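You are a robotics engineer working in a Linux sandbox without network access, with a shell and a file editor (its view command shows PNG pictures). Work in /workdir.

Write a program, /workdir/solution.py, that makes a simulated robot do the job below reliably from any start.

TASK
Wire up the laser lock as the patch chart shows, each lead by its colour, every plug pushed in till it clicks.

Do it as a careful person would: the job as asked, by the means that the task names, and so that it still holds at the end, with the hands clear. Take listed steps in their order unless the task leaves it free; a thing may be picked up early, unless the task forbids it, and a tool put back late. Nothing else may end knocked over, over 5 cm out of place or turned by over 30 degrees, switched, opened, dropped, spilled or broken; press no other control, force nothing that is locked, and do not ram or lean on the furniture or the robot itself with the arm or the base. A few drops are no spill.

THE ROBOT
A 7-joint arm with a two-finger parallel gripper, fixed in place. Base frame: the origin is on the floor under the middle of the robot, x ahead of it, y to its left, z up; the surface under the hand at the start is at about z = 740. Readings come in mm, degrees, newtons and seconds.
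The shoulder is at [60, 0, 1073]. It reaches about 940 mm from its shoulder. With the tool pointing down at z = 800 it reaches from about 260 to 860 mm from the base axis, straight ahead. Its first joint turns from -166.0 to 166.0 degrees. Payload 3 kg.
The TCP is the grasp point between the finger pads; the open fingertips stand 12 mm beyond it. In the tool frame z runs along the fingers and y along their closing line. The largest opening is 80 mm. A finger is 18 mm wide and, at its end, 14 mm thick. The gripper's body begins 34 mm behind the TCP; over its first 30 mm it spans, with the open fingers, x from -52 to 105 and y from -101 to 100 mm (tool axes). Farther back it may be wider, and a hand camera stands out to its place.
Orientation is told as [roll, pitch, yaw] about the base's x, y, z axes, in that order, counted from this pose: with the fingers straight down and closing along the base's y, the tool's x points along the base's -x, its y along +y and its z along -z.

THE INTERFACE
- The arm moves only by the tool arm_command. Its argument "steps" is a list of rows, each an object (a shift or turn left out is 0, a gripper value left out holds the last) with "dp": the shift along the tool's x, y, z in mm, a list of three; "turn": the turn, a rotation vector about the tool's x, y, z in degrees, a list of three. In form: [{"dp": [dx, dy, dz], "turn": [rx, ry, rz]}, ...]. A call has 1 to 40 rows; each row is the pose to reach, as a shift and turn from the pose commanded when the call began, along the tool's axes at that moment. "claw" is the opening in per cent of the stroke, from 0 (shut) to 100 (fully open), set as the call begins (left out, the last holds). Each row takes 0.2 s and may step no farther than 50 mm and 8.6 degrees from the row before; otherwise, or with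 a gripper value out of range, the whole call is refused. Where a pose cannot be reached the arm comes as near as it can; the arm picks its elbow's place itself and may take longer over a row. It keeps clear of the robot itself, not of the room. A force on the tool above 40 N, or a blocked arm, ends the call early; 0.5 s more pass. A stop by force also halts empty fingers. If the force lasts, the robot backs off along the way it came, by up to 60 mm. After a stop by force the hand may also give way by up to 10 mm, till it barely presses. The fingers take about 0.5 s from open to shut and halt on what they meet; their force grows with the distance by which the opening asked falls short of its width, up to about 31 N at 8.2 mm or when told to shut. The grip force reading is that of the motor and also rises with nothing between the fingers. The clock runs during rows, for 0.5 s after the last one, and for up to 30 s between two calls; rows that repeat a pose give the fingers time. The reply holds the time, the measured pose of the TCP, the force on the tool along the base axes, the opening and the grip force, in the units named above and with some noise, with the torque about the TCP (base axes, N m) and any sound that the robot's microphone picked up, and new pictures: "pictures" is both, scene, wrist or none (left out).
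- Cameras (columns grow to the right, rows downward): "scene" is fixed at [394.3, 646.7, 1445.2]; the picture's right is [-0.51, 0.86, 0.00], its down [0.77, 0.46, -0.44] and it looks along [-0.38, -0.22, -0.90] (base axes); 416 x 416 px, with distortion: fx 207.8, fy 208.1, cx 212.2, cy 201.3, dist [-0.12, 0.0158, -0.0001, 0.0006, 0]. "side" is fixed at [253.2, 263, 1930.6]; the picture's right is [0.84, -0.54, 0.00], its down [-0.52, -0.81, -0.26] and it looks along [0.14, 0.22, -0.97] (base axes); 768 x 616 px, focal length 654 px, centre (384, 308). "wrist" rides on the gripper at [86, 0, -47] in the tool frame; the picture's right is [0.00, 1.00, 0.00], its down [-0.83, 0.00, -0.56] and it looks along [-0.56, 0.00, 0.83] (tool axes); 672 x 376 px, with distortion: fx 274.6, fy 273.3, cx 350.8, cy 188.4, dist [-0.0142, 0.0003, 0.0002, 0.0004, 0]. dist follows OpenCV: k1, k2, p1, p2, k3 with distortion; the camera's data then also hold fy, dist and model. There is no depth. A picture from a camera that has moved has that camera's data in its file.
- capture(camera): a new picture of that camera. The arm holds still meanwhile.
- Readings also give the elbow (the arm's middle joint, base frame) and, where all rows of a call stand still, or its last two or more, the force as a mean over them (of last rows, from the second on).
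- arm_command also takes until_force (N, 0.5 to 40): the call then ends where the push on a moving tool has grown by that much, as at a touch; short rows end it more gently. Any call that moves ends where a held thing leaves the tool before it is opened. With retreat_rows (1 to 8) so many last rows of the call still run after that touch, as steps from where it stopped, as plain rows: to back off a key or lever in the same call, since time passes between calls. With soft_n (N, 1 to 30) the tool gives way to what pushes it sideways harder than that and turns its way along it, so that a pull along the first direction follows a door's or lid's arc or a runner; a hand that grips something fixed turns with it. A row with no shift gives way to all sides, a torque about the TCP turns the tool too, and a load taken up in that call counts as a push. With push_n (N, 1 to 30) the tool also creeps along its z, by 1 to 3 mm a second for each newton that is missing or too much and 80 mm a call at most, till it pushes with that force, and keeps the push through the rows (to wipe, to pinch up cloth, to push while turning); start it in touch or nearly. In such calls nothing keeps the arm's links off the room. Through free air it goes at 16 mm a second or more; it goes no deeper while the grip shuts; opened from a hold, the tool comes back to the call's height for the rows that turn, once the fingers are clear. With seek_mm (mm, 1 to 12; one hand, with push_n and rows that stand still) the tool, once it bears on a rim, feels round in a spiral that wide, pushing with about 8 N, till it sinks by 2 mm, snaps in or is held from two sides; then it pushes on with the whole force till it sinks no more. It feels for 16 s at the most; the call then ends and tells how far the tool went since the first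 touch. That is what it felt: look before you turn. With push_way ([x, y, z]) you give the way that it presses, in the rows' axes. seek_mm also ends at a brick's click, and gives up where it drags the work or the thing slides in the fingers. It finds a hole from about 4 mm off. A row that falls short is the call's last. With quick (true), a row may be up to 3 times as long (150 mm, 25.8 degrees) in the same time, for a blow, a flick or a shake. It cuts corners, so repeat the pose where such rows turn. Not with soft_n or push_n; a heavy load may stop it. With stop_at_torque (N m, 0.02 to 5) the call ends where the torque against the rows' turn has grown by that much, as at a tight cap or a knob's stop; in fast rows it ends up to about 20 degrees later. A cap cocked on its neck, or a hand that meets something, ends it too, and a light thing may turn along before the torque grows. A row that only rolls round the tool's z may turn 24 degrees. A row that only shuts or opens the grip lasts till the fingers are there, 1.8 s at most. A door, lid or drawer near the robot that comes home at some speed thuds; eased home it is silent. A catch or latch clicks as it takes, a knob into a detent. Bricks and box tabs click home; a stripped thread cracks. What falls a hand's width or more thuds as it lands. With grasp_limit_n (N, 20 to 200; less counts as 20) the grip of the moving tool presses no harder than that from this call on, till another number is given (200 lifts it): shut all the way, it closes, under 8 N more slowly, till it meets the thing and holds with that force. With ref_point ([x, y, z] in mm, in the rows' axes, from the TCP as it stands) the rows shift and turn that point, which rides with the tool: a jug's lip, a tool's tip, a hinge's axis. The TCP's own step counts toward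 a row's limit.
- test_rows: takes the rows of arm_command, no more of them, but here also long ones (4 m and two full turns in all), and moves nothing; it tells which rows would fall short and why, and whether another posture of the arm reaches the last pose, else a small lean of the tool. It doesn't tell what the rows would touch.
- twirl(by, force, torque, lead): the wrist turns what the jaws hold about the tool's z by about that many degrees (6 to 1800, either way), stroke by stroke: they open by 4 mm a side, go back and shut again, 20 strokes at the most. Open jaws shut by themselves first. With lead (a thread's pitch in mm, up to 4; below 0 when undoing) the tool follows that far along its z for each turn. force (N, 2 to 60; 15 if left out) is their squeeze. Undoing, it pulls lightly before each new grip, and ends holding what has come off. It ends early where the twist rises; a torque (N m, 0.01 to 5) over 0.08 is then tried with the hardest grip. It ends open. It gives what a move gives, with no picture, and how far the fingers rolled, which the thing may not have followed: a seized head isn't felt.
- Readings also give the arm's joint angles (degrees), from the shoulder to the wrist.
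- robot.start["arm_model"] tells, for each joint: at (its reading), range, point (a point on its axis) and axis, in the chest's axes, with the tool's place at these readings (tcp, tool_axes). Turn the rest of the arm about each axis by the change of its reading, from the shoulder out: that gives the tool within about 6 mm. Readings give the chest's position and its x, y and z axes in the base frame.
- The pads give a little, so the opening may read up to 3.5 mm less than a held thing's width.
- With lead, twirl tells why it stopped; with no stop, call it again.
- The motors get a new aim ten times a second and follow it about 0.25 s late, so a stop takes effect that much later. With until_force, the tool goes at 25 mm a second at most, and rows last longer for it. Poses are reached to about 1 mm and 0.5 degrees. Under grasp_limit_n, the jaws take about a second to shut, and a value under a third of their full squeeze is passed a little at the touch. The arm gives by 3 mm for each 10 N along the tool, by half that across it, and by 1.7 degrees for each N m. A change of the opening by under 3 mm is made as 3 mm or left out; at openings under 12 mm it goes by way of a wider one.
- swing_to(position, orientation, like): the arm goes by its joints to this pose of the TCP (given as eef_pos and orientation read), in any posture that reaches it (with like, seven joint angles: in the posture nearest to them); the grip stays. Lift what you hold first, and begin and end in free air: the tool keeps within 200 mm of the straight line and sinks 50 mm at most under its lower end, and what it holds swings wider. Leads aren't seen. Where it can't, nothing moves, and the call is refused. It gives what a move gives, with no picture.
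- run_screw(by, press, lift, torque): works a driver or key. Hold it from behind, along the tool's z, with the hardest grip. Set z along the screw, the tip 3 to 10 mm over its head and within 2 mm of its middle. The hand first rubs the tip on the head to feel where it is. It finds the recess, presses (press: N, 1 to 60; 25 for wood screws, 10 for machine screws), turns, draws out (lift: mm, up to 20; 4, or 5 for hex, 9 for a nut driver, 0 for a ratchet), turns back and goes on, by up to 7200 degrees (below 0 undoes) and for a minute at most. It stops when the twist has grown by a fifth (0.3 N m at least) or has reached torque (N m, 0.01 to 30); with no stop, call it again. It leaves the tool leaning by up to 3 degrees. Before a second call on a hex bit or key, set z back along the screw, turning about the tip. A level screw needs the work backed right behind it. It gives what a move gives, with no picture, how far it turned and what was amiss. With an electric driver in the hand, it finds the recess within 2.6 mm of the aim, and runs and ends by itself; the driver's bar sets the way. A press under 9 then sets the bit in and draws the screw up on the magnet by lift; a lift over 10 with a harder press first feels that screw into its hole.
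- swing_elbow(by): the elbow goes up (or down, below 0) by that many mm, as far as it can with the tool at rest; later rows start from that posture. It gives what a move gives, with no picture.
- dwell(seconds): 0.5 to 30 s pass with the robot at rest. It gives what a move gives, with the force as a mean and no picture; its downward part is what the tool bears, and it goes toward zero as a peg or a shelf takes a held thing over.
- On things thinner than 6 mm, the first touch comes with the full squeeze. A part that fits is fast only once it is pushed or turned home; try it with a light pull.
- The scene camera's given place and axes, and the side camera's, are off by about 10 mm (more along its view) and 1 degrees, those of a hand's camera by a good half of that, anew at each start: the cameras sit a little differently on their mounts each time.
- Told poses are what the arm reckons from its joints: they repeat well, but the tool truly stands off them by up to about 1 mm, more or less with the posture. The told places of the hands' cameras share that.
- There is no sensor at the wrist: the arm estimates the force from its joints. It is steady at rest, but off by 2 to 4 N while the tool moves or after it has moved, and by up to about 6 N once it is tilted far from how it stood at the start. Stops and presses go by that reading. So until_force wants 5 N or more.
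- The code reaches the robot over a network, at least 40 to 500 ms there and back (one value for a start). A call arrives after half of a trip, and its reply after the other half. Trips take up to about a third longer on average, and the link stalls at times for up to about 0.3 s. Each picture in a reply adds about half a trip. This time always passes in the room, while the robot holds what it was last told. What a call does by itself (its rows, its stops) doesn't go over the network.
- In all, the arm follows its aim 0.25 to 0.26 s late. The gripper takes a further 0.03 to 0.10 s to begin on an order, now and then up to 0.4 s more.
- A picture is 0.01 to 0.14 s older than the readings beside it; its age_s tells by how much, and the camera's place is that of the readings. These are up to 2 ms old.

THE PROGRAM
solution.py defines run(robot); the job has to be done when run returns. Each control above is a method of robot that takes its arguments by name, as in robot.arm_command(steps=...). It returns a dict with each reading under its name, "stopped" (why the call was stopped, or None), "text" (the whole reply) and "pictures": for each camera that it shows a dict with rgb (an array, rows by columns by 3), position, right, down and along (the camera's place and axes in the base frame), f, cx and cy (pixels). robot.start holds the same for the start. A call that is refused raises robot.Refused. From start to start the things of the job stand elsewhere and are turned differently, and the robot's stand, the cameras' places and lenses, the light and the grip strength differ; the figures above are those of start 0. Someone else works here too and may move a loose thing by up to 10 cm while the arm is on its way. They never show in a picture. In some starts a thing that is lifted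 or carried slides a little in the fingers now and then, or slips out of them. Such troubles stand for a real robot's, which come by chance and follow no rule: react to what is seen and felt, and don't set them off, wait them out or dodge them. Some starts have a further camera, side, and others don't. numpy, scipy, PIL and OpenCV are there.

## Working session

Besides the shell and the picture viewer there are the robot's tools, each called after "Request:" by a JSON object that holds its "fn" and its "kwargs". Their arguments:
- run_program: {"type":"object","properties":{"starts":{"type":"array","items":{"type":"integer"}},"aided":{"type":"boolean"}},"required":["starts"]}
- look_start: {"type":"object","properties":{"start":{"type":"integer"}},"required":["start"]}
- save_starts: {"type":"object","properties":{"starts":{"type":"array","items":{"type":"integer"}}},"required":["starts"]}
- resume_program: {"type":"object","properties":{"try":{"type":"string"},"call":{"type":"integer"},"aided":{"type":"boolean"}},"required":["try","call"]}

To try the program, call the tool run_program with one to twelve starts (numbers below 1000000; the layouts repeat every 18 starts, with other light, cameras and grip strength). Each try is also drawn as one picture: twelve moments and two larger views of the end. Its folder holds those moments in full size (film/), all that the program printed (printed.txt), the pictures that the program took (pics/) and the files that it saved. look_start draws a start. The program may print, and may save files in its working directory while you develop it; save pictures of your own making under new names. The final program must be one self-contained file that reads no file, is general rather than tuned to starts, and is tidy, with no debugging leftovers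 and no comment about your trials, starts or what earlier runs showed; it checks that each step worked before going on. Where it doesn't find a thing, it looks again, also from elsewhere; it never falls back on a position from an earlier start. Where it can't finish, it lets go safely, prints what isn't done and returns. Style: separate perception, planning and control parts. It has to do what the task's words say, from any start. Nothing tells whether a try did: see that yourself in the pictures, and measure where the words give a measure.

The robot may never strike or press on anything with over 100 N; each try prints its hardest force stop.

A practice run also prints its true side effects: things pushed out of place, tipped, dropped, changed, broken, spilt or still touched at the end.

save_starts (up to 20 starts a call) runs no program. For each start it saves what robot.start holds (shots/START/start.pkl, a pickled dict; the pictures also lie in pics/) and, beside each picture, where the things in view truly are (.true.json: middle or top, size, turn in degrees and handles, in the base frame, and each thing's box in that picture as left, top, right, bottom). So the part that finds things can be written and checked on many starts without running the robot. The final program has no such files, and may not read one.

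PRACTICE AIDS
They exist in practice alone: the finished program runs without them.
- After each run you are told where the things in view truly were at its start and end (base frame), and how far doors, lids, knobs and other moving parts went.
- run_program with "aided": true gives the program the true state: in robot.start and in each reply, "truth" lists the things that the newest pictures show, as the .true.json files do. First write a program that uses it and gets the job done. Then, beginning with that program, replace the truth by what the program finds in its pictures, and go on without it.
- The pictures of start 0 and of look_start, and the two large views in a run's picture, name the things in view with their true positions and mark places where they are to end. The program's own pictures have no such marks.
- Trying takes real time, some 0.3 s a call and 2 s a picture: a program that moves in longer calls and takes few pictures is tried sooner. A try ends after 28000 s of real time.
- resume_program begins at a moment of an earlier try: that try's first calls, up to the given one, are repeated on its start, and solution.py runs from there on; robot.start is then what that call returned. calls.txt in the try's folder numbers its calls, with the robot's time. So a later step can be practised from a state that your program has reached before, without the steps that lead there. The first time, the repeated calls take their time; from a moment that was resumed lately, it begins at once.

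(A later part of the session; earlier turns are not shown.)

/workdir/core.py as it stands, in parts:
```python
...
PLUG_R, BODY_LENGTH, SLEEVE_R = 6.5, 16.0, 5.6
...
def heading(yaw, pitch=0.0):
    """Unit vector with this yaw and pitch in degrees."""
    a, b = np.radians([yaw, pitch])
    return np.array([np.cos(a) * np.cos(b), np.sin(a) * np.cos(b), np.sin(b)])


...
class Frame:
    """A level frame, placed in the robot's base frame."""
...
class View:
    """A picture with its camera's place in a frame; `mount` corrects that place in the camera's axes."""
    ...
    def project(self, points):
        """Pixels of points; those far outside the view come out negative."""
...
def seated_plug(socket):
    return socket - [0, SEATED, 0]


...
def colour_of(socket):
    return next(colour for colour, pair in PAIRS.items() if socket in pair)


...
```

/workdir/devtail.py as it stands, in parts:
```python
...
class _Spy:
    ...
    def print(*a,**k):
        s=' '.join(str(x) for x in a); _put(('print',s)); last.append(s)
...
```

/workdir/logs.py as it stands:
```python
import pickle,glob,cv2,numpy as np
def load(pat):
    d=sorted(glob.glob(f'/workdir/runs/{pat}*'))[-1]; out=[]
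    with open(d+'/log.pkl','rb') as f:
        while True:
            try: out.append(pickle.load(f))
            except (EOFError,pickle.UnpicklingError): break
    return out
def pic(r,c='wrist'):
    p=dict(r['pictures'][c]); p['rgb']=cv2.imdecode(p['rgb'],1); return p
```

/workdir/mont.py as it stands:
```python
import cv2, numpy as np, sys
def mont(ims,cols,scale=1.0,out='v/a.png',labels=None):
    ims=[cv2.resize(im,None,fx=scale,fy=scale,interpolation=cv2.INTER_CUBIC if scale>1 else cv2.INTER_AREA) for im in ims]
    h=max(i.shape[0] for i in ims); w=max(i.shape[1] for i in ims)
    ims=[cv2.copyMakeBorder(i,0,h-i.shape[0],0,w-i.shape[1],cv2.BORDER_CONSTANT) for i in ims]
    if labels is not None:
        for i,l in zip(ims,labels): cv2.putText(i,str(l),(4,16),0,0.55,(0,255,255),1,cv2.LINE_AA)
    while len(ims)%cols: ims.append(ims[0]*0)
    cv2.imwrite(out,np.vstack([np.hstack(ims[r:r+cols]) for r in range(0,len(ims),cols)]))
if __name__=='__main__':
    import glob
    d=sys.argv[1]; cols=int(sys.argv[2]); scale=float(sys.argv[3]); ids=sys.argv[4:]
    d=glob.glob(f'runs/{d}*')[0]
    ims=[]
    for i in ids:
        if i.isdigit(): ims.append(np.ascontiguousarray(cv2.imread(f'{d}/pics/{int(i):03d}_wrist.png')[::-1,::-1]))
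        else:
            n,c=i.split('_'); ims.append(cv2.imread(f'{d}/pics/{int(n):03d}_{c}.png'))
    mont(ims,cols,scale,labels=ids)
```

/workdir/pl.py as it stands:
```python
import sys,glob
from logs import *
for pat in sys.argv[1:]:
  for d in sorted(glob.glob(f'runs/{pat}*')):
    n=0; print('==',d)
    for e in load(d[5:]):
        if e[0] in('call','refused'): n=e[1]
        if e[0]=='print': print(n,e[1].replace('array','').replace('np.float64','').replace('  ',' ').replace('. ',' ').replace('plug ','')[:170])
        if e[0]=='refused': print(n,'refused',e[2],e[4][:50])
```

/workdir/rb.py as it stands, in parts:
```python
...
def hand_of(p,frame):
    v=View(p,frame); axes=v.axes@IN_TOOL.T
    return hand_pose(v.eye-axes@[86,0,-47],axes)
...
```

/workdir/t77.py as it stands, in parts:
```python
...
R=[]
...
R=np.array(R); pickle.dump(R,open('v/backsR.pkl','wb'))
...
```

```bash
cd /workdir; cat src/60_job.py
```

```text
# ======================================================================================
# Control: the job
# ======================================================================================

class Job:
    """Looks, plans and acts, one plug at a time, till every socket is filled."""

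    ROUNDS = 70
    SAG = 1.3                                   # the hand sinks by this much as it pushes
    PIN_SEARCH = (0, 3, -3, 5.5, -5.5, -8)      # lifts that bring the pin of a plug held askew to its hole

    def __init__(self, robot):
        self.robot, self.arm = robot, Arm(robot)
        self.calibration = self.planner = None
        self.overviews = []                     # the table views of the last survey
        self.far_plugs = {}                     # where the loose plug of a half-plugged lead should lie
        self.unsure = set()                     # filled sockets whose plugs may have been tugged

    # ---- finding the boxes

    def find_bench(self):
        """Find the boxes roughly from afar, then measure the sockets with the hand camera."""
        table_z = self.robot.start["chest position"][2] - SHOULDER_H
        fixed = [name for name in self.robot.start["pictures"] if name != "wrist"]
        pictures = [self.robot.start["pictures"][name] for name in fixed]
        for azimuth, margin in ((None, 0.1), (45, 0.08), (0, 0.06), (90, 0.04), (-45, 0.02), (135, 0), (-90, 0)):
            if azimuth is not None:
                self.arm.use_frame(Frame())
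                pose = np.array([*(self.arm.kinematics.shoulder + 430 * heading(azimuth) + 150 * UP), azimuth, -5, 0])
                self.arm.swing(pose, self.arm.kinematics.best_posture([pose, pose])[0])
                pictures = [self.arm.picture()] + [self.robot.capture(camera=name)["pictures"][name] for name in fixed]
            guesses = guess_benches([View(picture, Frame()) for picture in pictures], table_z)
            sure = guesses and guesses[0][0] > max([0.3] + [score + margin for score, _ in guesses[1:]])
            if sure and self.calibrate(guesses[0][1]):
                self.planner = Planner(self.arm.kinematics, self.calibration.sockets)
                return
        raise Trouble("the sockets were not found")

    def pictures_from(self, poses):
        """Pictures from those of these poses that the arm can take."""
        for pose in poses:
            try:
                self.arm.travel(np.array(pose, float))
            except Trouble:
                continue
            yield self.arm.picture()

    def calibrate(self, frame):
        self.arm.use_frame(frame)
        pictures = list(self.pictures_from([u, -130, 180, 90, 0, 0] for u in (170, 500)))
        self.calibration = match_socket_row(pictures, frame)
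        if self.calibration is None:
            return False
        self.calibration.add(pictures)
        self.arm.use_frame(self.calibration.frame)
        for picture in self.pictures_from(socket_view_poses()):
            self.calibration.add([picture])
        sound = self.calibration.finish()
        self.arm.use_frame(self.calibration.frame)
        return sound

    # ---- looking at the leads

    def table_view(self, picture):
        return TableView(self.calibration.view(picture), self.arm.pose, self.arm.width,
                         self.calibration.sockets[sorted(self.planner.filled)])

    def loose_colours(self):
        return [colour for colour in COLOURS if len(self.planner.filled_of(colour)) < 2]

    def survey(self, places, height=290, keep=False):
        """Look down on the table at these places along it and note the plugs and cords, anew or besides those known."""
        arm, planner = self.arm, self.planner
        if arm.opening < 70:
            arm.move(arm.pose, opening=80)
        places = sorted(places, reverse=bool(arm.pose[0] > 340))
        poses = [overhead_pose(arm.kinematics, np.array([*place, 0.0]), height) for place in places]
        views = [self.table_view(picture) for picture in self.pictures_from(pose for pose in poses if pose is not None)]
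        found = [plug for view in views for colour in self.loose_colours() for plug in find_plugs(view, colour)]
        self.overviews = views + (self.overviews if keep else [])
        planner.plugs = distinct(found + (planner.plugs if keep else []))
        planner.cords = {colour: KDTree(np.vstack([view.cord(colour) for view in self.overviews] + [np.zeros((0, 2))]))
                         for colour in COLOURS}

    def survey_table(self, again):
        """Look over the whole table, from other places when looking again, and once more if a plug is missing."""
        for look in (again, again + 1):
            places = (-20, 340, 700) if not look else np.array([-90, 170, 440, 720]) + (look * 37) % 90
            self.survey([(u, -105) for u in places], 290 - 20 * (look % 3), keep=look > again)
            if len(self.planner.plugs) >= len(SOCKETS) - len(self.planner.filled):
                break

    def find_again(self, plug):
        """From over a plug, find it and its neighbours anew; gives that view and the plug."""
        view = self.table_view(self.arm.picture())
        found = [other for colour in self.loose_colours() for other in find_plugs(view, colour)]
        alike = [other for other in found if other.colour == plug.colour and np.linalg.norm(other.at - plug.at) < 25
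                 and abs(near_angle(other.yaw - plug.yaw, 0)) < 35]
        plug = max(alike + [refit_plug(view, plug)], key=lambda sighting: sighting.quality)
        if plug.quality < 0.42:
            raise Trouble(f"the {plug.colour} plug is not where it was")
        near = distinct([plug._replace(quality=1.0)] + found)
        self.planner.plugs = near + [old for old in self.planner.plugs if all(
            new.colour != old.colour or np.linalg.norm(new.at - old.at) > 25 for new in near)]
        return view, plug

    # ---- handling plugs

    def grasp_for(self, plug, carry):
        grasp = self.planner.grasp(plug, backward=carry.socket is None)
        if grasp is None:
            raise Trouble(f"no room for the hand at the {plug.colour} plug")
        grasp[3] = near_angle(grasp[3], self.arm.pose[3])
        return grasp

    def reaches(self, start, *path):
        """Ask the arm whether it gets to a start and along a path from there, and remember where it doesn't."""
        short = self.arm.shortfall(start, *path)
        if short is not None:
            print("  barred", short.round())  # DEV
            self.planner.barred.append((start, short))
        return short is None

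    def pick(self, carry):
        """Take a plug from the table."""
        arm = self.arm
        self.planner.note_setback("grasp", carry.plug)
        arm.travel(hover_poses(carry.grasp)[0], carry.posture)
        high, plug = self.find_again(carry.plug)
        grasp = self.grasp_for(plug, carry)
        if not self.reaches(grasp, *carry.path[:None if carry.second_posture is None else ARCH]):
            self.planner.setbacks.pop()
            raise Trouble(f"the arm would not get through with the {plug.colour} plug")
        arm.move(at_height(grasp, 130), opening=GRIP_OPENING)
        if not arm.move(hover_poses(grasp)[1], rest=1, pictures="wrist"):
            raise Trouble("the hand met something on its way down")
        low = self.table_view(arm.reply["pictures"]["wrist"])
        unmoved = np.linalg.norm(plug.at - carry.plug.at) < 7
        over = sorted(self.overviews, key=lambda view: np.linalg.norm(view.view.eye - plug.at))[:int(unmoved)]
        plug = measure_plug([high, low] + over, plug)
        print("  measured", plug.colour, plug.at.round(1), round(plug.yaw), round(plug.pitch, 1), round(plug.quality, 2), unmoved)  # DEV
        if plug.quality < 0.15:
            raise Trouble(f"the {plug.colour} plug has moved or is covered")
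        if plug.at[2] < PLUG_R + 1.2 and abs(plug.pitch) < 4:
            plug = plug._replace(at=np.r_[plug.at[:2], PLUG_R], pitch=0.0)
        grasp = self.grasp_for(plug, carry)
        arm.move(shifted(grasp, 16 * UP), rest=1)
        arm.move(grasp, step=3, until_force=10)
        if arm.pose[2] > grasp[2] + 1.5 or np.linalg.norm(arm.pose[:2] - grasp[:2]) > 3:
            raise Trouble(f"the fingers did not get down to the {plug.colour} plug")
        arm.grip(0)
        print("  gripped", arm.width, grasp[2].round(1), (arm.pose - grasp).round(1), arm.force.round(1))  # DEV
        if not arm.holding or arm.width < 10.6:
            raise Trouble(f"the fingers did not close on the {plug.colour} plug alone")
        self.planner.setbacks.pop()

    def carry_along(self, *corners, slack=30.0, **options):
        arrived = self.arm.move(*corners, slack=slack, **options)
        if not self.arm.holding:
            raise Trouble("the plug slipped out of the fingers")
        if not arrived:
            raise Trouble("the arm did not get through with the plug")

    def lay_out(self, path):
        """Lift a lead till it hangs, still its far plug by two dabs on the table, and draw the lead out."""
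        self.carry_along(*path[:2], step=22, ramp=6)
        self.carry_along(path[2], step=30, ramp=6, rest=1)
        self.carry_along(path[3], step=15, ramp=2, rest=3)
        self.carry_along(shifted(path[3], 15 * UP), step=1.2)
        self.carry_along(path[3], step=3, rest=2)
        self.carry_along(*path[4:], step=18, ramp=2)

    def centring(self, socket):
        """Look at the held plug before a socket; gives the shift of the hand that lines the plug's back up with it."""
        before = self.planner.at_socket(socket, 18)
        self.carry_along(before, step=8, rest=1, slack=4, pictures="wrist")
        expected = seated_plug(self.calibration.sockets[socket]) - [0, 18 + BODY_LENGTH, 0]
        back = plug_back(self.calibration.view(self.arm.reply["pictures"]["wrist"]), expected)
        return (self.arm.pose[:3] - before[:3] + expected - back) * [0.5, 0, 1] + self.SAG * UP

    def draw_back(self, to):
        """Take the held plug straight back from a socket, and then over to a pose before it."""
        here = self.arm.pose
        self.carry_along(shifted(here, [0, min(0, to[1] - here[1]), 0]), to, step=4, rest=1)

    def touch(self, start):
        """Go gently on from a pose before a socket till the pin touches; gives how far that is."""
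        self.draw_back(start)
        self.arm.move(shifted(start, [0, 14, 0]), step=0.8, until_force=8)
        print("  touch", round(start[2], 1), round(self.arm.pose[1] - start[1], 1), self.arm.reply.get("heard"))  # DEV
        return self.arm.pose[1] - start[1]

    def seek_hole(self, near):
        """Touch a socket higher and lower than a pose before it; gives the start from which the pin goes deepest."""
        starts = [shifted(near, lift * UP) for lift in self.PIN_SEARCH]
        depths = [self.touch(start) for start in starts]
        if max(depths) < np.median(depths) + 0.65:
            raise Trouble("the pin did not find its hole")
        return starts[np.argmax(depths)]

    def push_in(self, socket):
        """Feel the held plug's pin into a socket, which lets the hand set the plug level, and push till it clicks."""
        arm = self.arm
        for attempt in range(3):
            shift = self.centring(socket)
            near, home = (shifted(self.planner.at_socket(socket, short), shift) for short in (14, -7 - 2 * attempt))
            self.touch(self.seek_hole(near) if attempt else near)
            if not arm.heard("snap"):
                arm.move(np.r_[near[0], arm.pose[1] + 1.5, near[2:]], home, step=2, until_force=24)
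            print("  push", socket, attempt, shift.round(1), arm.reply.get("heard"), (arm.pose - self.planner.at_socket(socket))[:3].round(1), arm.force.round(1), arm.width)  # DEV
            if arm.heard("snap"):
                return
            self.draw_back(self.planner.at_socket(socket, 24))
        raise Trouble(f"the plug did not click into {list(SOCKETS)[socket]}")

    def put_down(self, carry):
        """Lay a plug that is still in the hand back on the table, so that it can be taken anew."""
        arm = self.arm
        if arm.pose[2] < 100 and arm.pose[1] > -70:
            arm.move(shifted(arm.pose, [0, -20, 0]), shifted(arm.pose, [0, -50, 70]), step=15)
        ways = islice(self.planner.lay_downs(carry.plug, arm.pose), 6 if carry.far_plug else 0)
        path = next((way.path for way in ways if arm.shortfall(*way.path) is None), None)
        with suppress(Trouble):
            if path is not None:
                self.lay_out(path)
            else:
                here = np.argmin([np.linalg.norm(pose[:3] - arm.pose[:3]) for pose in carry.path])
                self.carry_along(*carry.path[here::-1], step=22)
        if arm.holding:
            arm.move(at_height(arm.pose, 19), step=4, until_force=8)

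    def let_go(self):
        """Open the fingers a little and take the hand straight up."""
        arm = self.arm
        arm.grip(max(GRIP_OPENING + 2, arm.width + 6) if arm.width < 70 else 80)
        back = np.array([0, -12 if arm.pose[1] > -60 else 0, 0])
        if arm.pose[2] < 150:
            arm.move(shifted(arm.pose, 22 * UP + back / 2), at_height(shifted(arm.pose, back), 150))

    def convey(self, carry):
        """Take the held plug along its path, and remember where the arm doesn't get through."""
        arm = self.arm
        try:
            if carry.second_posture is not None:
                self.carry_along(*carry.path[:ARCH], step=25, ramp=2)
                arm.change_posture(carry.second_posture)
                print("  reposture", arm.joints.round(), carry.second_posture.round())  # DEV
                self.carry_along(*carry.path[ARCH - 1:], step=25, ramp=2)
            elif carry.far_plug is None:
                self.carry_along(*carry.path, step=25, ramp=2)
            else:
                self.lay_out(carry.path)
        except Trouble:
            if arm.holding:
                self.planner.barred.append((carry.grasp, arm.pose))
            raise

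    def deliver(self, carry):
        """Bring the held plug to its socket and push it home, or set it down if it has no socket."""
        arm, colour = self.arm, carry.plug.colour
        try:
            self.convey(carry)
            if carry.socket is None:
                arm.move(shifted(arm.pose, -15 * UP), step=4, until_force=8)
            else:
                self.push_in(carry.socket)
                self.planner.filled.add(carry.socket)
                self.far_plugs[colour] = carry.far_plug
                print(f"{colour} plug clicked into {list(SOCKETS)[carry.socket]}")
                print("  at", arm.reply["time_s"])  # DEV
        except Trouble:
            if arm.holding:
                self.put_down(carry)
            raise
        self.let_go()

    def take_seated(self, socket, posture=None):
        """Shut the fingers on the plug in a socket; tell whether there is one."""
        arm, home = self.arm, self.planner.at_socket(socket)
        over = shifted(home, [0, -6, 30])
        if posture is not None or abs(arm.pose[0] - home[0]) > 100 or abs(arm.pose[3] - 90) > 10:
            arm.travel(hover_poses(home)[0], posture)
        arm.move(at_height(over, 120), over, opening=GRIP_OPENING)
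        if not arm.move(home, step=4, until_force=10):
            raise Trouble(f"the fingers came down on something at {list(SOCKETS)[socket]}")
        arm.grip(0)
        if not arm.holding:
            self.planner.filled.discard(socket)
        return arm.holding

    def press_home(self, socket):
        """Make sure by feel that a socket holds its plug, all the way in."""
        if self.take_seated(socket):
            self.arm.move(self.planner.at_socket(socket, -8), step=2, until_force=20)
        print("  pressed", socket, self.arm.width, self.arm.reply.get("heard"), (self.arm.pose - self.planner.at_socket(socket))[:3].round(1))  # DEV
        self.unsure.discard(socket)
        self.let_go()

    def pull_out(self, socket, carry):
        """Draw the plug out of a socket and take it along a carry."""
        arm, colour = self.arm, colour_of(socket)
        if carry is None:
            raise Trouble(f"no other way to lay the {colour} lead")
        if not self.take_seated(socket, carry.posture):
            raise Trouble(f"the {colour} plug was not in its socket")
        self.unsure.add(socket)
        if not self.reaches(carry.grasp, *carry.path):
            raise Trouble(f"the arm would not get through with the {colour} plug")
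        pops = arm.pops
        arm.move(carry.grasp, step=2)
        arm.pops = pops + (not arm.holding)     # without the plug in hand, the socket has to be looked at
        print("  pulled", socket, carry.socket, arm.reply.get("heard"), arm.width, arm.reply["stopped"])  # DEV
        if arm.holding:
            self.planner.filled.discard(socket)
            self.unsure.discard(socket)
        self.deliver(carry)

    def lay_anew(self, colour):
        """Pull a half-plugged lead out again and lay it so that its loose plug lands somewhere better."""
        socket, = self.planner.filled_of(colour)
        if self.far_plugs.get(colour) is not None:
            self.planner.note_setback("landing", self.far_plugs[colour])
        self.pull_out(socket, self.planner.relay(socket, aside=False))

    def take_out(self, colour):
        """Take a finished lead out again and lay it aside."""
        print(f"the {colour} lead comes out again, as it shuts another one in")
        first, second = PAIRS[colour]
        self.pull_out(first, self.planner.unplugging(first))
        self.pull_out(second, self.planner.relay(second, aside=True))

    def rake(self, rake):
        """Draw a plug away from the panel, or shove it past its neighbours, with a fingertip."""
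        arm, planner, plug = self.arm, self.planner, rake.plug
        planner.note_setback("rake", plug)
        arm.travel(hover_poses(rake.start)[0], rake.posture)
        if rake.part != "cord":
            plug = self.find_again(plug)[1]
            rake = planner.shove(plug) if rake.part == "pin" else planner.rake(plug)
        if rake is None:
            raise Trouble(f"no room for a finger at the {plug.colour} plug")
        if not self.reaches(rake.start, *rake.stroke):
            raise Trouble(f"the arm would not get a finger to the {plug.colour} plug")
        arm.move(at_height(rake.start, 130), rest=1, opening=rake.opening)
        if not arm.move(shifted(rake.start, 16 * UP), step=5, rest=1, until_force=8):
            raise Trouble(f"the finger met something on its way to the {plug.colour} plug")
        arm.move(rake.start, step=3, until_force=8)
        print("  rake", plug.colour, rake.part, plug.at.round(), round(plug.yaw), rake.opening, rake.start.round(), rake.stroke[-1][:2].round(), (arm.pose - rake.start)[:3].round(1))  # DEV
        stuck = max(0.0, arm.pose[2] - rake.start[2])
        arm.move(*[shifted(pose, stuck * UP) for pose in rake.stroke], step=5, turn=2, until_force=12)
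        back = heading(bearing(rake.start - rake.stroke[-1]))
        arm.move(shifted(arm.pose, 6 * back), shifted(arm.pose, 14 * back + 25 * UP), at_height(arm.pose, 150))

    # ---- the whole

    def finish_lead(self, colour):
        """Put the second plug of a lead in."""
        far = self.far_plugs.get(colour)
        for again in range(0 if far is None else -1, 2):
            if again < 0:
                self.survey([(far.at[0], -150)])
            else:
                self.survey_table(again)
            loose = [plug for plug in self.planner.plugs if plug.colour == colour]
            if loose:
                break
        print("  far plug", None if far is None else far.at[:2].round(), [(p.at[:2].round(), round(p.yaw), round(p.quality, 2)) for p in loose])  # DEV
        carry = self.planner.second_carry(loose[0]) if loose else None
        if carry is None:
            self.lay_anew(colour)
        else:
            self.pick(carry)
            self.deliver(carry)

    def start_lead(self, again):
        """Put the first plug of a loose lead in, or make room for that."""
        planner = self.planner
        self.survey_table(again)
        move = planner.next_move() or (planner.any_shove() if again > 2 else None)
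        note("plan", (planner.plugs, move, set(planner.filled)))  # DEV
        if isinstance(move, Rake):
            self.rake(move)
        elif move is not None:
            if move.socket is None:
                planner.note_setback("turn", move.plug)
            self.pick(move)
            self.deliver(move)
        else:
            planner.forget_setbacks()
            covers = planner.in_the_way() if again > 1 else []
            if not covers:
                raise Trouble("no plug can be taken")
            for colour in covers:
                self.take_out(colour)

    def inspect(self):
        """Look along the panels, and feel at every socket that ought to be filled but shows its hole."""
        if self.arm.opening < 70:
            self.arm.move(self.arm.pose, opening=80)
        places = sorted((60, 240, 440, 620), reverse=bool(self.arm.pose[0] > 340))
        pictures = self.pictures_from([u, -110, 170, 90, 0, 0] for u in places)
        holes = set().union(*map(self.calibration.open_sockets, pictures))
        print("  holes", sorted(holes), "missed", sorted(set(range(16)) - holes - self.planner.filled))  # DEV
        for socket in sorted(holes & self.planner.filled):
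            self.press_home(socket)

    def step(self, again):
        """Do the next thing that is needed; tell whether all is done."""
        filled = self.planner.filled
        half = [colour for colour in COLOURS if len(self.planner.filled_of(colour)) == 1]
        if self.arm.pops:
            print("a plug was heard coming out")
            self.arm.pops, self.unsure = 0, set(filled)
            self.inspect()
        elif half:
            self.finish_lead(half[again % len(half)])
        elif len(filled) < len(SOCKETS):
            self.start_lead(again)
        elif self.unsure:
            for socket in sorted(self.unsure):
                self.press_home(socket)
        else:
            self.inspect()
            return len(filled) == len(SOCKETS)
        return False

    def wire(self):
        """Work on till all is done or nothing helps any more; tell which."""
        failures = 0
        for _ in range(self.ROUNDS):
            try:
                if self.step(failures):
                    return True
                failures = 0
            except (Trouble, self.robot.Refused) as trouble:
                print(f"trying again: {trouble}")
                print("  at", self.arm.reply["time_s"])  # DEV
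                failures += 1
                self.let_go()
                if failures > 7:
                    break
        return False


def run(robot):
    job = Job(robot)
    try:
        job.find_bench()
        note("cal", (job.calibration.frame.origin, job.calibration.frame.yaw, job.calibration.mount, job.calibration.sockets))  # DEV
        if job.wire():
            print("all eight leads are in, and every plug has clicked")
            return
    except (Trouble, robot.Refused) as trouble:
        print(f"stopped: {trouble}")
    filled = job.planner.filled if job.planner else set()
    print("not plugged in:", ", ".join(name for socket, name in enumerate(SOCKETS) if socket not in filled) or "none")
    print("not checked:", ", ".join(list(SOCKETS)[socket] for socket in sorted(job.unsure & filled)) or "none")
```

```bash
cd /workdir; python3 pl.py 031_start234 | awk '$1>=100 && $1<=300'; python3 pl.py 031_start238 | awk '$1>=490 && $1<=600'
```

```text
100  touch 51.6 7.6 None
101  push 8 0 [0.2 0 1.3] snap [-0.2 1.9 -0.2] [ -1.7 -10.8 -3.4] 11.9
101 white clicked into CLOCK REF
101  at 250.7
106  far [ 137 -190.] [(([ 126., -198.]), 202, (0.87))]
111  measured white [ 126.4 -197.6  8.5] 201 -0.4 0.56 True
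114  gripped 11.9 19.0 [-0.1 0.7 0.5 -0.2 -0.3 0 ] [0.7 2.6 1.1]
118  touch 47.2 8.6 None
119  push 6 0 [ 0.1 0 -3.1] None [-0.1 -5.2 -3.2] [0.4 0.2 0.7] 11.9
123  touch 46.9 8.7 None
125  touch 49.9 8.7 None
127  touch 43.9 8.3 None
129  touch 52.4 7.9 None
131  touch 41.4 6.4 None
133  touch 38.9 6.6 None
136 trying again: the pin did not find its hole
136  at 340.6
141  far [ 137 -190.] [(([ 126., -198.]), 199, (0.88))]
146  measured white [ 126.7 -197.5  7.6] 201 -6.7 0.67 True
149  gripped 11.9 19.2 [ 0.3 0.4 -0.3 -0.1 -0.2 0.1] [0.9 1.8 0.6]
153  touch 47.3 6.7 None
154  push 6 0 [ 0.3 0 -3 ] None [ 0.5 -6.9 -4.3] [-1.1 1.8 -0.3] 11.9
158  touch 47.1 6.7 None
160  touch 50.1 7.3 None
162  touch 44.1 6.8 None
164  touch 52.6 8.7 None
166  touch 41.6 6.9 None
168  touch 39.1 6.8 None
170  touch 52.6 9.3 None
171  push 6 1 [ 0.1 0 -3.2] None [ 0.3 -2.7 0.9] [-0.8 0.2 3.5] 11.9
175  touch 47.6 6.6 None
177  touch 50.6 6.8 None
179  touch 44.6 6.9 None
181  touch 53.1 9.0 None
183  touch 42.1 6.9 None
185  touch 39.6 6.3 None
187  touch 53.1 8.9 None
188  push 6 2 [ 0.3 0 -2.7] None [ 0.2 -1.9 0.4] [-0  1.1 3 ] 11.9
192 trying again: the did not click into MIXER REF
192  at 486.3
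197  far [ 137 -190.] [(([ 128., -201.]), 175, (0.86))]
199 trying again: no room for the hand at the white plug
199  at 502.0
203  far [ 137 -190.] [(([ 128., -201.]), 176, (0.86))]
205 trying again: no room for the hand at the white plug
205  at 515.7
209  far [ 137 -190.] [(([ 129., -200.]), 175, (0.85))]
215  pulled 8 6 pop 11.6 None
224  touch 49.9 7.9 None
225  push 6 0 [-0.3 0 -0.4] snap [ 0.1 -0.5 -0.8] [ 1 -16.8  3.1] 11.6
225 white clicked into MIXER REF
225  at 570.7
230  far [ 539 -160.] [(([ 516., -161.]), 10, (0.92))]
235  measured white [ 516 -160.2  9.4] 10 -7.4 0.43 True
238  gripped 11.9 21.1 [-0.2 -0.1 -0.7 -0.2 0.2 0.1] [0.4 2.3 1.3]
242  touch 47.0 8.1 None
243  push 8 0 [ 0.2 0 -3.3] None [ 0.5 -5.8 -3.9] [ 0.1 -1.5 1.6] 11.9
247  touch 47.1 8.0 None
249  touch 50.1 6.9 None
251  touch 44.1 6.8 None
253  touch 52.6 7.6 None
255  touch 41.6 6.7 None
257  touch 39.1 7.1 None
259  touch 47.1 7.8 None
260  push 8 1 [ 0.1 0 -3.2] None [ 1 -6 -3.8] [-1 -0.6 0.1] 11.9
264  touch 46.9 7.9 None
266  touch 49.9 6.9 None
268  touch 43.9 6.8 None
270  touch 52.4 7.9 None
272  touch 41.4 6.3 None
274  touch 38.9 7.2 None
276  touch 46.9 7.6 None
277  push 8 2 [ 0.1 0 -3.4] None [ 0.6 -6 -4.1] [ 0.3 -2.2 -0.4] 11.9
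281 trying again: the did not click into CLOCK REF
281  at 712.1
286  far [ 539 -160.] [(([ 514., -165.]), 22, (0.89))]
291  measured white [ 514 -164.3  7 ] 22 -5.6 0.76 True
294  gripped 11.9 18.5 [ 0.1 0.4 0.4 -0.1 0.2 0.2] [-0.8 2  0.2]
298  touch 51.3 8.7 None
299  push 8 0 [0.5 0 1 ] snap [-0.4 2.2 0.6] [ -4.8 -15.9  1.7] 11.9
299 white clicked into CLOCK REF
299  at 751.3
498  touch 54.9 8.4 None
499  push 6 0 [-0  0  4.6] None [0.1 3.4 2.4] [-3 -8.9 -6 ] 11.8
503  touch 47.5 14.0 None
505  touch 50.5 14.2 None
507  touch 44.5 10.9 None
509  touch 53.0 13.6 None
511  touch 42.0 6.5 None
513  touch 39.5 5.6 None
515  touch 50.5 13.5 None
516  push 6 1 [-0.2 0 -2.8] None [-0.4 4.5 -1.3] [ -0.5 -18.6  1.2] 11.8
520  touch 47.5 14.1 None
522  touch 50.5 13.8 None
524  touch 44.5 6.9 None
526  touch 53.0 13.7 None
528  touch 42.0 6.4 None
530  touch 39.5 5.8 None
532  touch 47.5 13.6 None
533  push 6 2 [-0.3 0 -2.8] None [-0.9 4.7 -1.1] [-2.4 -3.6 -0.7] 11.8
543 trying again: the did not click into MIXER REF
543  at 1150.3
561  measured white [ -71.8 -220.1  7.2] 165 -0.5 0.81 True
564  gripped 11.0 18.9 [-0.1 0.4 0  0 -0.1 0.1] [-0.8 0.9 -1.2]
573  touch 54.0 7.6 None
574  push 6 0 [0.1 0 3.7] snap [0.1 1 2.6] [ -4.4 -18.6  0.1] 11.0
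574 white clicked into MIXER REF
574  at 1219.9
579  far [ 520 -190.] [(([ 520., -194.]), 312, (0.86))]
584  measured white [ 519.6 -193.7  6.1] 312 -0.3 0.46 True
587  gripped 12.2 16.9 [ 0.5 -0.3 -0.5 -0  0.2 -0.4] [-1.7 1.2 -0.3]
591  touch 49.5 7.6 None
592  push 8 0 [-0.1 0 -0.8] snap [ 0.1 1.1 -0.9] [ -4 -19.2  0.6] 12.2
592 white clicked into CLOCK REF
592  at 1255.8
```

```bash
cd /workdir; python3 pl.py 031_start241 | awk '($1>=120 && $1<=300) || ($1>=420 && $1<=530)'; cat t76.py; cat t77.py; cat t78.py
```

```text
121  far [ 440 -190.] [(([ 444., -197.]), -5, (0.84))]
126  measured red [ 444.6 -196.7  6.9] -4 -2.2 0.73 True
129  gripped 11.8 18.9 [ 0.5 0.1 -0.8 -0.2 0.1 0.1] [ 1.1 -0.8 2.7]
133  touch 49.4 6.5 None
134  push 0 0 [ 0.2 0 -0.9] None [-0.4 -7.5 -1.3] [-0.9 -0.1 -0.8] 11.8
138  touch 50.4 6.6 None
140  touch 53.4 6.5 None
142  touch 47.4 7.4 None
144  touch 55.9 8.5 None
146  touch 44.9 7.7 None
148  touch 42.4 6.5 None
150  touch 55.9 8.8 None
151  push 0 1 [0.5 0 0.1] None [ 0.5 -3.7 4 ] [ 0.6 -1.8 1.8] 11.5
155  touch 49.2 6.6 None
157  touch 52.2 7.5 None
159  touch 46.2 7.7 None
161  touch 54.7 9.3 None
163  touch 43.7 6.7 None
165  touch 41.2 6.0 None
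167  touch 54.7 6.8 None
168  push 0 2 [ 0.4 0 -1.1] None [ 0.3 -2.2 1.9] [ 1 -0.3 0.5] 12.0
172 trying again: the did not click into DETECTOR OUT
172  at 367.0
177  far [ 440 -190.] [(([ 429., -197.]), 18, (0.78))]
182  measured red [ 429.3 -195.3  6.3] 21 3.0 0.75 True
185  gripped 11.5 18.9 [-0.2 0 -0.2 0.1 0.1 0 ] [-0.5 -1.1 2.1]
189  touch 49.5 4.9 None
190  push 0 0 [ 0.1 0 -0.8] None [ 0.4 -8.6 -1.4] [ 0.2 -5.6 1.6] 11.3
194  touch 47.4 1.9 None
196  touch 50.4 4.6 None
198  touch 44.4 1.0 None
200  touch 52.9 1.2 None
202  touch 41.9 2.3 None
204  touch 39.4 2.2 None
206  touch 50.4 4.3 None
207  push 0 1 [ 0.4 0 -2.9] None [ 0.2 -8.1 -4.6] [ 0.4 -1.9 -1.6] 11.3
211  touch 48.8 3.0 None
213  touch 51.8 2.9 None
215  touch 45.8 4.1 None
217  touch 54.3 3.0 None
219  touch 43.3 2.2 None
221  touch 40.8 2.0 None
223  touch 45.8 4.4 None
224  push 0 2 [ 0.2 0 -1.5] None [ 0.5 -7.9 -3.5] [ 0.7 -4.6 0.7] 11.5
228 trying again: the did not click into DETECTOR OUT
228  at 473.4
233  far [ 440 -190.] [(([ 316., -136.]), 121, (0.9))]
235 trying again: no room for the hand at the red plug
235  at 485.6
239  far [ 440 -190.] [(([ 298., -126.]), 128, (0.89))]
245  pulled 4 4 pop 11.5 None
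254  touch 50.0 8.2 None
255  push 4 0 [ 0.3 0 -0.3] snap [0.4 0.5 0.1] [ -0.9 -18  7.8] 11.5
255 red clicked into MIXER SIG
255  at 534.9
260  far [ 459 -160.] [(([ 383., -139.]), 83, (0.84))]
265  measured red [ 383.7 -138.2  8 ] 81 4.3 0.82 True
268  gripped 11.5 19.2 [ 0.6 -0.2 -0.1 -0.2 0.1 0.2] [-1.4 -0.1 1.8]
272  touch 53.8 5.2 None
273  push 0 0 [0.5 0 3.5] None [ 0.2 -8.4 4.1] [-0.8 -3.3 0.9] 11.5
277  touch 54.1 5.5 None
279  touch 57.1 5.1 None
281  touch 51.1 7.1 None
283  touch 59.6 4.7 None
285  touch 48.6 4.3 None
287  touch 46.1 5.3 None
289  touch 51.1 7.6 None
290  push 0 1 [0.4 0 3.8] snap [ 0.1 -0.1 2.3] [ 2.5 -21.8  4.5] 11.5
290 red clicked into DETECTOR OUT
290  at 602.3
421  gripped 11.5 16.9 [-0.1 0.7 -0.1 0.4 0.1 -0 ] [0.2 0.5 3.1]
431  touch 46.9 6.1 None
432  push 6 0 [ 0.3 0 -3.4] None [ 0.5 -6.7 -4.5] [-0.4 -0.9 0.2] 11.5
436  touch 46.4 5.4 None
438  touch 49.4 3.0 None
440  touch 43.4 5.0 None
442  touch 51.9 4.3 None
444  touch 40.9 3.3 None
446  touch 38.4 4.3 None
448  touch 46.4 4.3 None
449  push 6 1 [ 0.2 0 -3.9] None [ 0.4 -6.6 -4.6] [-0.4 -1.8 -1.8] 11.5
453  touch 49.6 3.4 None
455  touch 52.6 4.4 None
457  touch 46.6 5.5 None
459  touch 55.1 4.2 None
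461  touch 44.1 3.3 None
463  touch 41.6 3.5 None
465  touch 46.6 5.7 None
466  push 6 2 [ 0.3 0 -0.7] None [ 0.3 -5.5 -3.5] [-1.6 -0.1 -0.3] 11.5
476 trying again: the did not click into MIXER REF
476  at 995.9
492  measured white [ 119.6 -181.8  5.8] 167 -0.8 0.88 True
495  gripped 11.5 16.9 [ 0.4 0.6 -0.2 0.1 0.1 -0.2] [ 0.8 -1.2 1 ]
504  touch 51.3 8.6 None
505  push 6 0 [0.2 0 1 ] snap [0.4 1.9 0.1] [ 3.1 -15.5 -1.7] 11.5
505 white clicked into MIXER REF
505  at 1059.7
510  far [ 530 -175.] [(([ 481., -261.]), 298, (0.8))]
515  measured white [ 481.4 -260.7  5.6] 299 -1.2 0.32 True
518  gripped 11.3 16.9 [-0.1 -0.2 -0.6 0.2 0 -0.3] [1.5 1 1.2]
522  touch 49.9 6.5 None
523  push 8 0 [ 0.3 0 -0.4] snap [ 0.5 -1.2 -1.8] [ 1.1 -22  -0.2] 11.3
523 white clicked into CLOCK REF
523  at 1096.7
# collect all centring views
from rb import *
import logs
D=[]
def add(tag,i,v,h,S):
    if abs(h[1]+41)<4 and abs(h[2]-50.5)<4 and abs(h[3]-90)<5 and abs(h[4]-23)<9:
        s=int(np.abs(S[:,0]-h[0]).argmin())
        if abs(S[s,0]-h[0])<4: D.append((tag,i,s,v,seated_plug(S[s])-[0,18+BODY_LENGTH,0]))
for d in sorted(glob.glob('runs/02[45]_*')):
    c=pickle.load(open(f'v/cal{d[-3:]}.pkl','rb'))
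    for i,p in pics(d).items(): add(d[5:8]+d[-3:],i,c.view(p),hand_of(p,c.frame),c.sockets)
for d in sorted(glob.glob('runs/023_*')+glob.glob('runs/030_*')):
    L=logs.load(d[5:]); o,y,m,S=[e[2] for e in L if e[0]=='note' and e[1]=='cal'][0]; F=Frame(o,y)
    for e in L:
        if e[0]=='call' and 'wrist' in e[4]['pictures']:
            p=e[4]['pictures']['wrist']; h=hand_of({**p,'rgb':None},F)
            if h[2]<56 and h[1]>-50: add(d[5:8]+d[-3:],e[1],View(logs.pic(e[4]),F,m),h,S)
pickle.dump(D,open('v/backs.pkl','wb')); print(len(D))
from rb import *
from mont import mont
np.set_printoptions(suppress=True,precision=1,linewidth=200)
D=pickle.load(open('v/backs.pkl','rb'))
def edges(view,expected):
    image = np.log(blur(view.rgb.astype(np.float32), 0.6) + 8)
    spots = grid(expected - [2.5, 0, 7], [0.25, 0, 0], [0, 0, 0.2], 21, 61).reshape(-1, 1, 3)
    ring = heading(np.zeros(48), np.arange(48) * 7.5).T
    edge = view.sample(spots + (PLUG_R - 0.6) * ring, image) - view.sample(spots + (PLUG_R + 0.4) * ring, image)
    edge += edge - edge.mean(axis=2, keepdims=True)
    return spots[:,0]-expected,ring,np.tanh(np.linalg.norm(edge, axis=2) / 0.45)
R=[]
for t,i,s,v,e in D:
    sp,ring,E=edges(v,e)
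    R.append([sp[(E@w).argmax()] for w in (np.ones(48),1-0.5*ring[:,2],1-0.8*ring[:,2],1-ring[:,2])])
R=np.array(R); pickle.dump(R,open('v/backsR.pkl','wb'))
col=np.array([colour_of(d[2]) for d in D]); plain=np.array([d[0][:3]!='023' for d in D])
for k in COLOURS:
    m=(col==k)&plain; print(k,m.sum(),[np.percentile(R[m,j,2],[0,5,50,95,100]) for j in range(4)])
for j in (1,2,3):
    dz=np.abs(R[:,j,2]-R[:,0,2]); print(j,[(D[n][0],D[n][1],col[n][:3],R[n,0,2].round(1).item(),R[n,j,2].round(1).item()) for n in np.where(dz>1.1)[0]])
from rb import *
from mont import mont
D=pickle.load(open('v/backs.pkl','rb')); R=pickle.load(open('v/backsR.pkl','rb')); ims=[];lab=[]
for n in np.where(np.abs(R[:,1,2]-R[:,0,2])>1.5)[0]:
    t,i,s,v,exp=D[n]
    im=cv2.resize((255*(v.rgb[...,::-1]/255.)**0.6).astype(np.uint8),None,fx=3,fy=3,interpolation=cv2.INTER_CUBIC)
    for j,c in ((0,(0,0,255)),(1,(0,255,0))):
        for q in v.project(exp+R[n,j]+PLUG_R*heading(np.zeros(16),np.arange(16)*22.5).T): cv2.circle(im,tuple(((q+.5)*3).astype(int)),1,c,-1)
    x,y=(v.project(exp)*3).astype(int); ims.append(im[y-130:y+140,x-100:x+100][::-1,::-1].copy()); lab.append(f'{t} {i}')
mont(ims,9,1.0,labels=lab)
```

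```bash
cd /workdir; cat > t79.py <<'E'
# add 031 centring views
from rb import *
import logs
D=[d for d in pickle.load(open('v/backs.pkl','rb')) if d[0][:3]!='031']
def add(tag,i,v,h,S):
    if abs(h[1]+41)<4 and abs(h[2]-50.5)<4 and abs(h[3]-90)<5 and abs(h[4]-23)<9:
        s=int(np.abs(S[:,0]-h[0]).argmin())
        if abs(S[s,0]-h[0])<4: D.append((tag,i,s,v,seated_plug(S[s])-[0,18+BODY_LENGTH,0]))
for d in sorted(glob.glob('runs/031_*')):
    L=logs.load(d[5:]); o,y,m,S=[e[2] for e in L if e[0]=='note' and e[1]=='cal'][0]; F=Frame(o,y)
    for e in L:
        if e[0]=='call' and 'wrist' in e[4]['pictures']:
            p=e[4]['pictures']['wrist']; h=hand_of({**p,'rgb':None},F)
            if h[2]<56 and h[1]>-50: add(d[5:8]+d[-3:],e[1],View(logs.pic(e[4]),F,m),h,S)
pickle.dump(D,open('v/backs.pkl','wb')); print(len(D))
E
python3 t79.py; python3 t77.py | cut -c1-1500
cat > t80.py <<'E'
from rb import *
from mont import mont
D=pickle.load(open('v/backs.pkl','rb')); R=pickle.load(open('v/backsR.pkl','rb')); ims=[];lab=[]
for n,(t,i,s,v,exp) in enumerate(D):
    if t in('031234','031238','031241') and (colour_of(s)=='white' or (t=='031241' and s==0)):
        im=cv2.resize((255*(v.rgb[...,::-1]/255.)**0.6).astype(np.uint8),None,fx=3,fy=3,interpolation=cv2.INTER_CUBIC)
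        for j,c in ((0,(0,0,255)),(1,(0,255,0))):
            for q in v.project(exp+R[n,j]+PLUG_R*heading(np.zeros(16),np.arange(16)*22.5).T): cv2.circle(im,tuple(((q+.5)*3).astype(int)),1,c,-1)
        x,y=(v.project(exp)*3).astype(int); ims.append(im[y-130:y+140,x-100:x+100][::-1,::-1].copy()); lab.append(f'{t[3:]} {i} {R[n,0,2]:.1f} {R[n,1,2]:.1f}')
print(len(ims)); mont(ims,9,1.0,labels=lab)
E
python3 t80.py
```

```text
1140
red 108 [array([-4.4, -2.1,  0.6,  2.4,  3.6]), array([-3. , -2.1,  0.6,  2.3,  3.6]), array([-3. , -2.1,  0.4,  2. ,  3.2]), array([-3.2, -2.1,  0.4,  2. ,  3.2])]
yellow 97 [array([-3. , -1.9,  0.4,  2. ,  2.6]), array([-3.2, -1.8,  0.6,  1.8,  2.4]), array([-3.2, -1.8,  0.6,  1.8,  2.4]), array([-3.2, -1.8,  0.6,  1.8,  2.4])]
green 96 [array([-4.4, -1.8,  0.2,  1.7,  4.6]), array([-4.4, -1.8,  0.2,  1.7,  4.6]), array([-4.2, -1.8,  0.2,  1.7,  4.6]), array([-4.2, -2. ,  0.2,  1.7,  4.6])]
white 119 [array([-3.8, -2.2,  0. ,  4.6,  5. ]), array([-3.8, -2. ,  0. ,  4.6,  5. ]), array([-3.8, -2. ,  0. ,  4.6,  5. ]), array([-3.8, -2. ,  0. ,  4.8,  5. ])]
blue 99 [array([-3.4, -1.6,  0. ,  1.4,  2.4]), array([-3.4, -1.6,  0. ,  1.4,  2.2]), array([-3.6, -1.6,  0. ,  1.4,  1.8]), array([-3.6, -1.6,  0. ,  1.6,  1.8])]
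purple 97 [array([-6.8, -1.6,  0.2,  1.4,  3.2]), array([-7. , -1.6,  0.2,  1.4,  2. ]), array([-7. , -1.6,  0.2,  1.2,  2. ]), array([-7. , -1.8,  0.2,  1.2,  2. ])]
orange 104 [array([-4.2, -2.4,  0.3,  2.2,  4.4]), array([-4.2, -2.4,  0.2,  2.1,  4. ]), array([-4.8, -2.4,  0.3,  2.1,  3.8]), array([-4.8, -2.4,  0.2,  2.2,  3.8])]
black 101 [array([-3.8, -1.4,  0.6,  2.6,  4.6]), array([-3.8, -1.4,  0.4,  2. ,  2.6]), array([-3.8, -1.4,  0.2,  2. ,  2.6]), array([-3.8, -1.6,  0.2,  2. ,  2.6])]
1 [('024200', 372, 'whi', 1.6, -0.6), ('024202', 199, 'pur', 3.2, -7.0), ('024205', 452, 'whi', 1.6, -1.0), ('024205', 457, 'whi', 0.0, 4.6), ('024205', 503, 'whi', 3.2, 0.4), ('024206', 314, 'blu', 0.2, 1.4), ('025216', 290, 'red', -4.4, -3.0), ('025218', 359, 'whi', 2.6, 1.0), ('025220', 281, 'bla', 3.0, 0.6), ('025220', 286, 'bla', 3.0, 0.6), ('025220', 337, 'bla', 4.4, 1.0), ('025220', 342, 'bla', 4.6, 0.4), ('023185', 556, 'gre', -2.2, -1.0), ('023187', 546, 'whi', 2.4, 1.0), ('023188', 349, 'whi', 0.8, -1.0), ('023188', 354, 'whi', 0.0, 2.2), ('023188', 369, 'whi', -0.2, 2.0), ('023188', 520, 'gre', 4.8, -5.6), ('023189', 176, 'yel', -1.8, -0.4), ('023189', 787, 'yel', -6.4, -4.8), ('023189', 877, 'yel', 2.2, 4.2), ('023190', 750, 'whi', 0.0, 3.2), ('023190', 819, 'whi', 0.0, -1.2), ('023190', 852, 'whi', -2.2, -6.4), ('023193', 532, 'bla', 3.8, -5.2), ('023193', 601, 'bla', 3.4, 1.6), ('023194', 786, 'gre', 1.4, 4.0), ('023196', 526, 'gre', 5.0, -1.4), ('023196', 541, 'gre', 5.0, -1.2), ('023196', 664, 'pur', 3.2, 2.0), ('023196', 684, 'pur', 2.8, -1.2), ('023196', 742, 'bla', 2.0, 0.8), ('030222', 299, 'bla', 1.2, -1.0), ('030231', 160, 'yel', 1.0, 2.2), ('031236', 198, 'bla', 2.6, 0.2), ('031237', 274, 'whi', 2.6, -0.4), ('031237', 514, 'ora', -1.6, 0.0), ('031241', 520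, 'whi', 4.2, 1.4)]
2 [('024197', 251, 'ora', -0.6, 1.4), ('024198', 469, 'yel', 1.8, 0.6), ('024200', 372, 'whi', 1.6, -0.6), ('024202', 199, 'pur', 3.2, -7.0), ('024205', 452, 'whi', 1.6, -1.0), ('024205', 457, 'whi', 0.0, 5.0), ('024205', 503, 'whi', 3.2, 0.4), ('024206', 314, 'blu', 0.2, 1.4), ('025209', 327, 'ora', 1.6, 0.4), ('025216', 290, 'red', -4.4, -3.0), ('025218', 359, 'whi', 2.6, 1.0), ('025220', 281, 'bla', 3.0, 0.6), ('025220', 286, 'bla', 3.0, 0.6), ('025220', 337, 'bla', 4.4, 1.0), ('025220', 342, 'bla', 4.6, 0.8), ('023185', 556, 'gre', -2.2, -0.8), ('023187', 546, 'whi', 2.4, 0.8), ('023188', 349, 'whi', 0.8, -1.0), ('023188', 354, 'whi', 0.0, 2.2), ('023188', 369, 'whi', -0.2, 2.2), ('023188', 520, 'gre', 4.8, -5.6), ('023189', 176, 'yel', -1.8, -0.2), ('023189', 464, 'whi', 1.2, -0.8), ('023189', 787, 'yel', -6.4, -4.8), ('023189', 877, 'yel', 2.2, 4.2), ('023190', 750, 'whi', 0.0, 4.0), ('023190', 819, 'whi', 0.0, -1.4), ('023190', 852, 'whi', -2.2, -6.6), ('023192', 546, 'pur', 2.2, -4.6), ('023193', 532, 'bla', 3.8, -5.2), ('023193', 601, 'bla', 3.4, 1.6), ('023194', 786, 'gre', 1.4, -0.6), ('023196', 526, 'gre', 5.0, -1.4), ('023196', 541, 'gre', 5.0, -1.4), ('023196', 664, 'pur', 3.2, 1.8), ('023196', 684, 'pur', 2.8, -1.2), ('030222', 299, 'bla', 1.2, -1.0), ('031236', 198, 'bla', 2.6, 0.2), ('031237', 274, 'whi', 2.6, -0.4), ('031237', 514, 'ora', -1.6, 0.2), ('031241', 192, 'red', 3.6, 2.4), ('031241', 520, 'whi', 4.2, 1.4)]
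3 [('024197', 251, 'ora', -0.6, 1.4), ('024198', 469, 'yel', 1.8, 0.6), ('024200', 372, 'whi', 1.6, -0.6), ('024202', 199, 'pur', 3.2, -7.0), ('024205', 422, 'yel', 2.0, 0.8), ('024205', 452, 'whi', 1.6, -1.0), ('024205', 457, 'whi', 0.0, 5.0), ('024205', 503, 'whi', 3.2, 0.4), ('024206', 314, 'blu', 0.2, 1.4), ('025209', 327, 'ora', 1.6, 0.4), ('025216', 290, 'red', -4.4, -3.0), ('025218', 359, 'whi', 2.6, 0.8), ('025220', 281, 'bla', 3.0, -0.4), ('025220', 286, 'bla', 3.0, 0.6), ('025220', 337, 'bla', 4.4, 1.0), ('025220', 342, 'bla', 4.6, 0.8), ('023185', 556, 'gre', -2.2, -0.8), ('023186', 429, 'ora', -0.2, 1.0), ('023187', 546, 'whi', 2.4, 0.8), ('023188', 349, 'whi', 0.8, -1.0), ('023188', 354, 'whi', 0.0, 2.2), ('023188', 369, 'whi', -0.2, 2.2), ('023188', 520, 'gre', 4.8, -5.6), ('023189', 176, 'yel', -1.8, -0.2), ('023189', 464, 'whi', 1.2, -1.0), ('023189', 608, 'bla', 1.2, 0.0), ('023189', 787, 'yel', -6.4, -4.8), ('023189', 877, 'yel', 2.2, 5.0), ('023190', 750, 'whi', 0.0, 4.0), ('023190', 819, 'whi', 0.0, 5.0), ('023190', 852, 'whi', -2.2, -6.6), ('023192', 546, 'pur', 2.2, -4.6), ('023193', 532, 'bla', 3.8, -5.2), ('023193', 601, 'bla', 3.4, 0.8), ('023194', 786, 'gre', 1.4, -0.6), ('023196', 526, 'gre', 5.0, -1.4), ('023196', 541, 'gre', 5.0, -1.4), ('023196', 664, 'pur', 3.2, 1.8), ('023196', 684, 'pur', 2.8, -1.2), ('030222', 299, 'bla', 1.2, -1.0), ('031232', 213, 'bla', 1.0, -0.2), ('031236', 198, 'bla', 2.6, 0.2), ('031237', 274, 'whi', 2.6, -0.4), ('0312
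29
```

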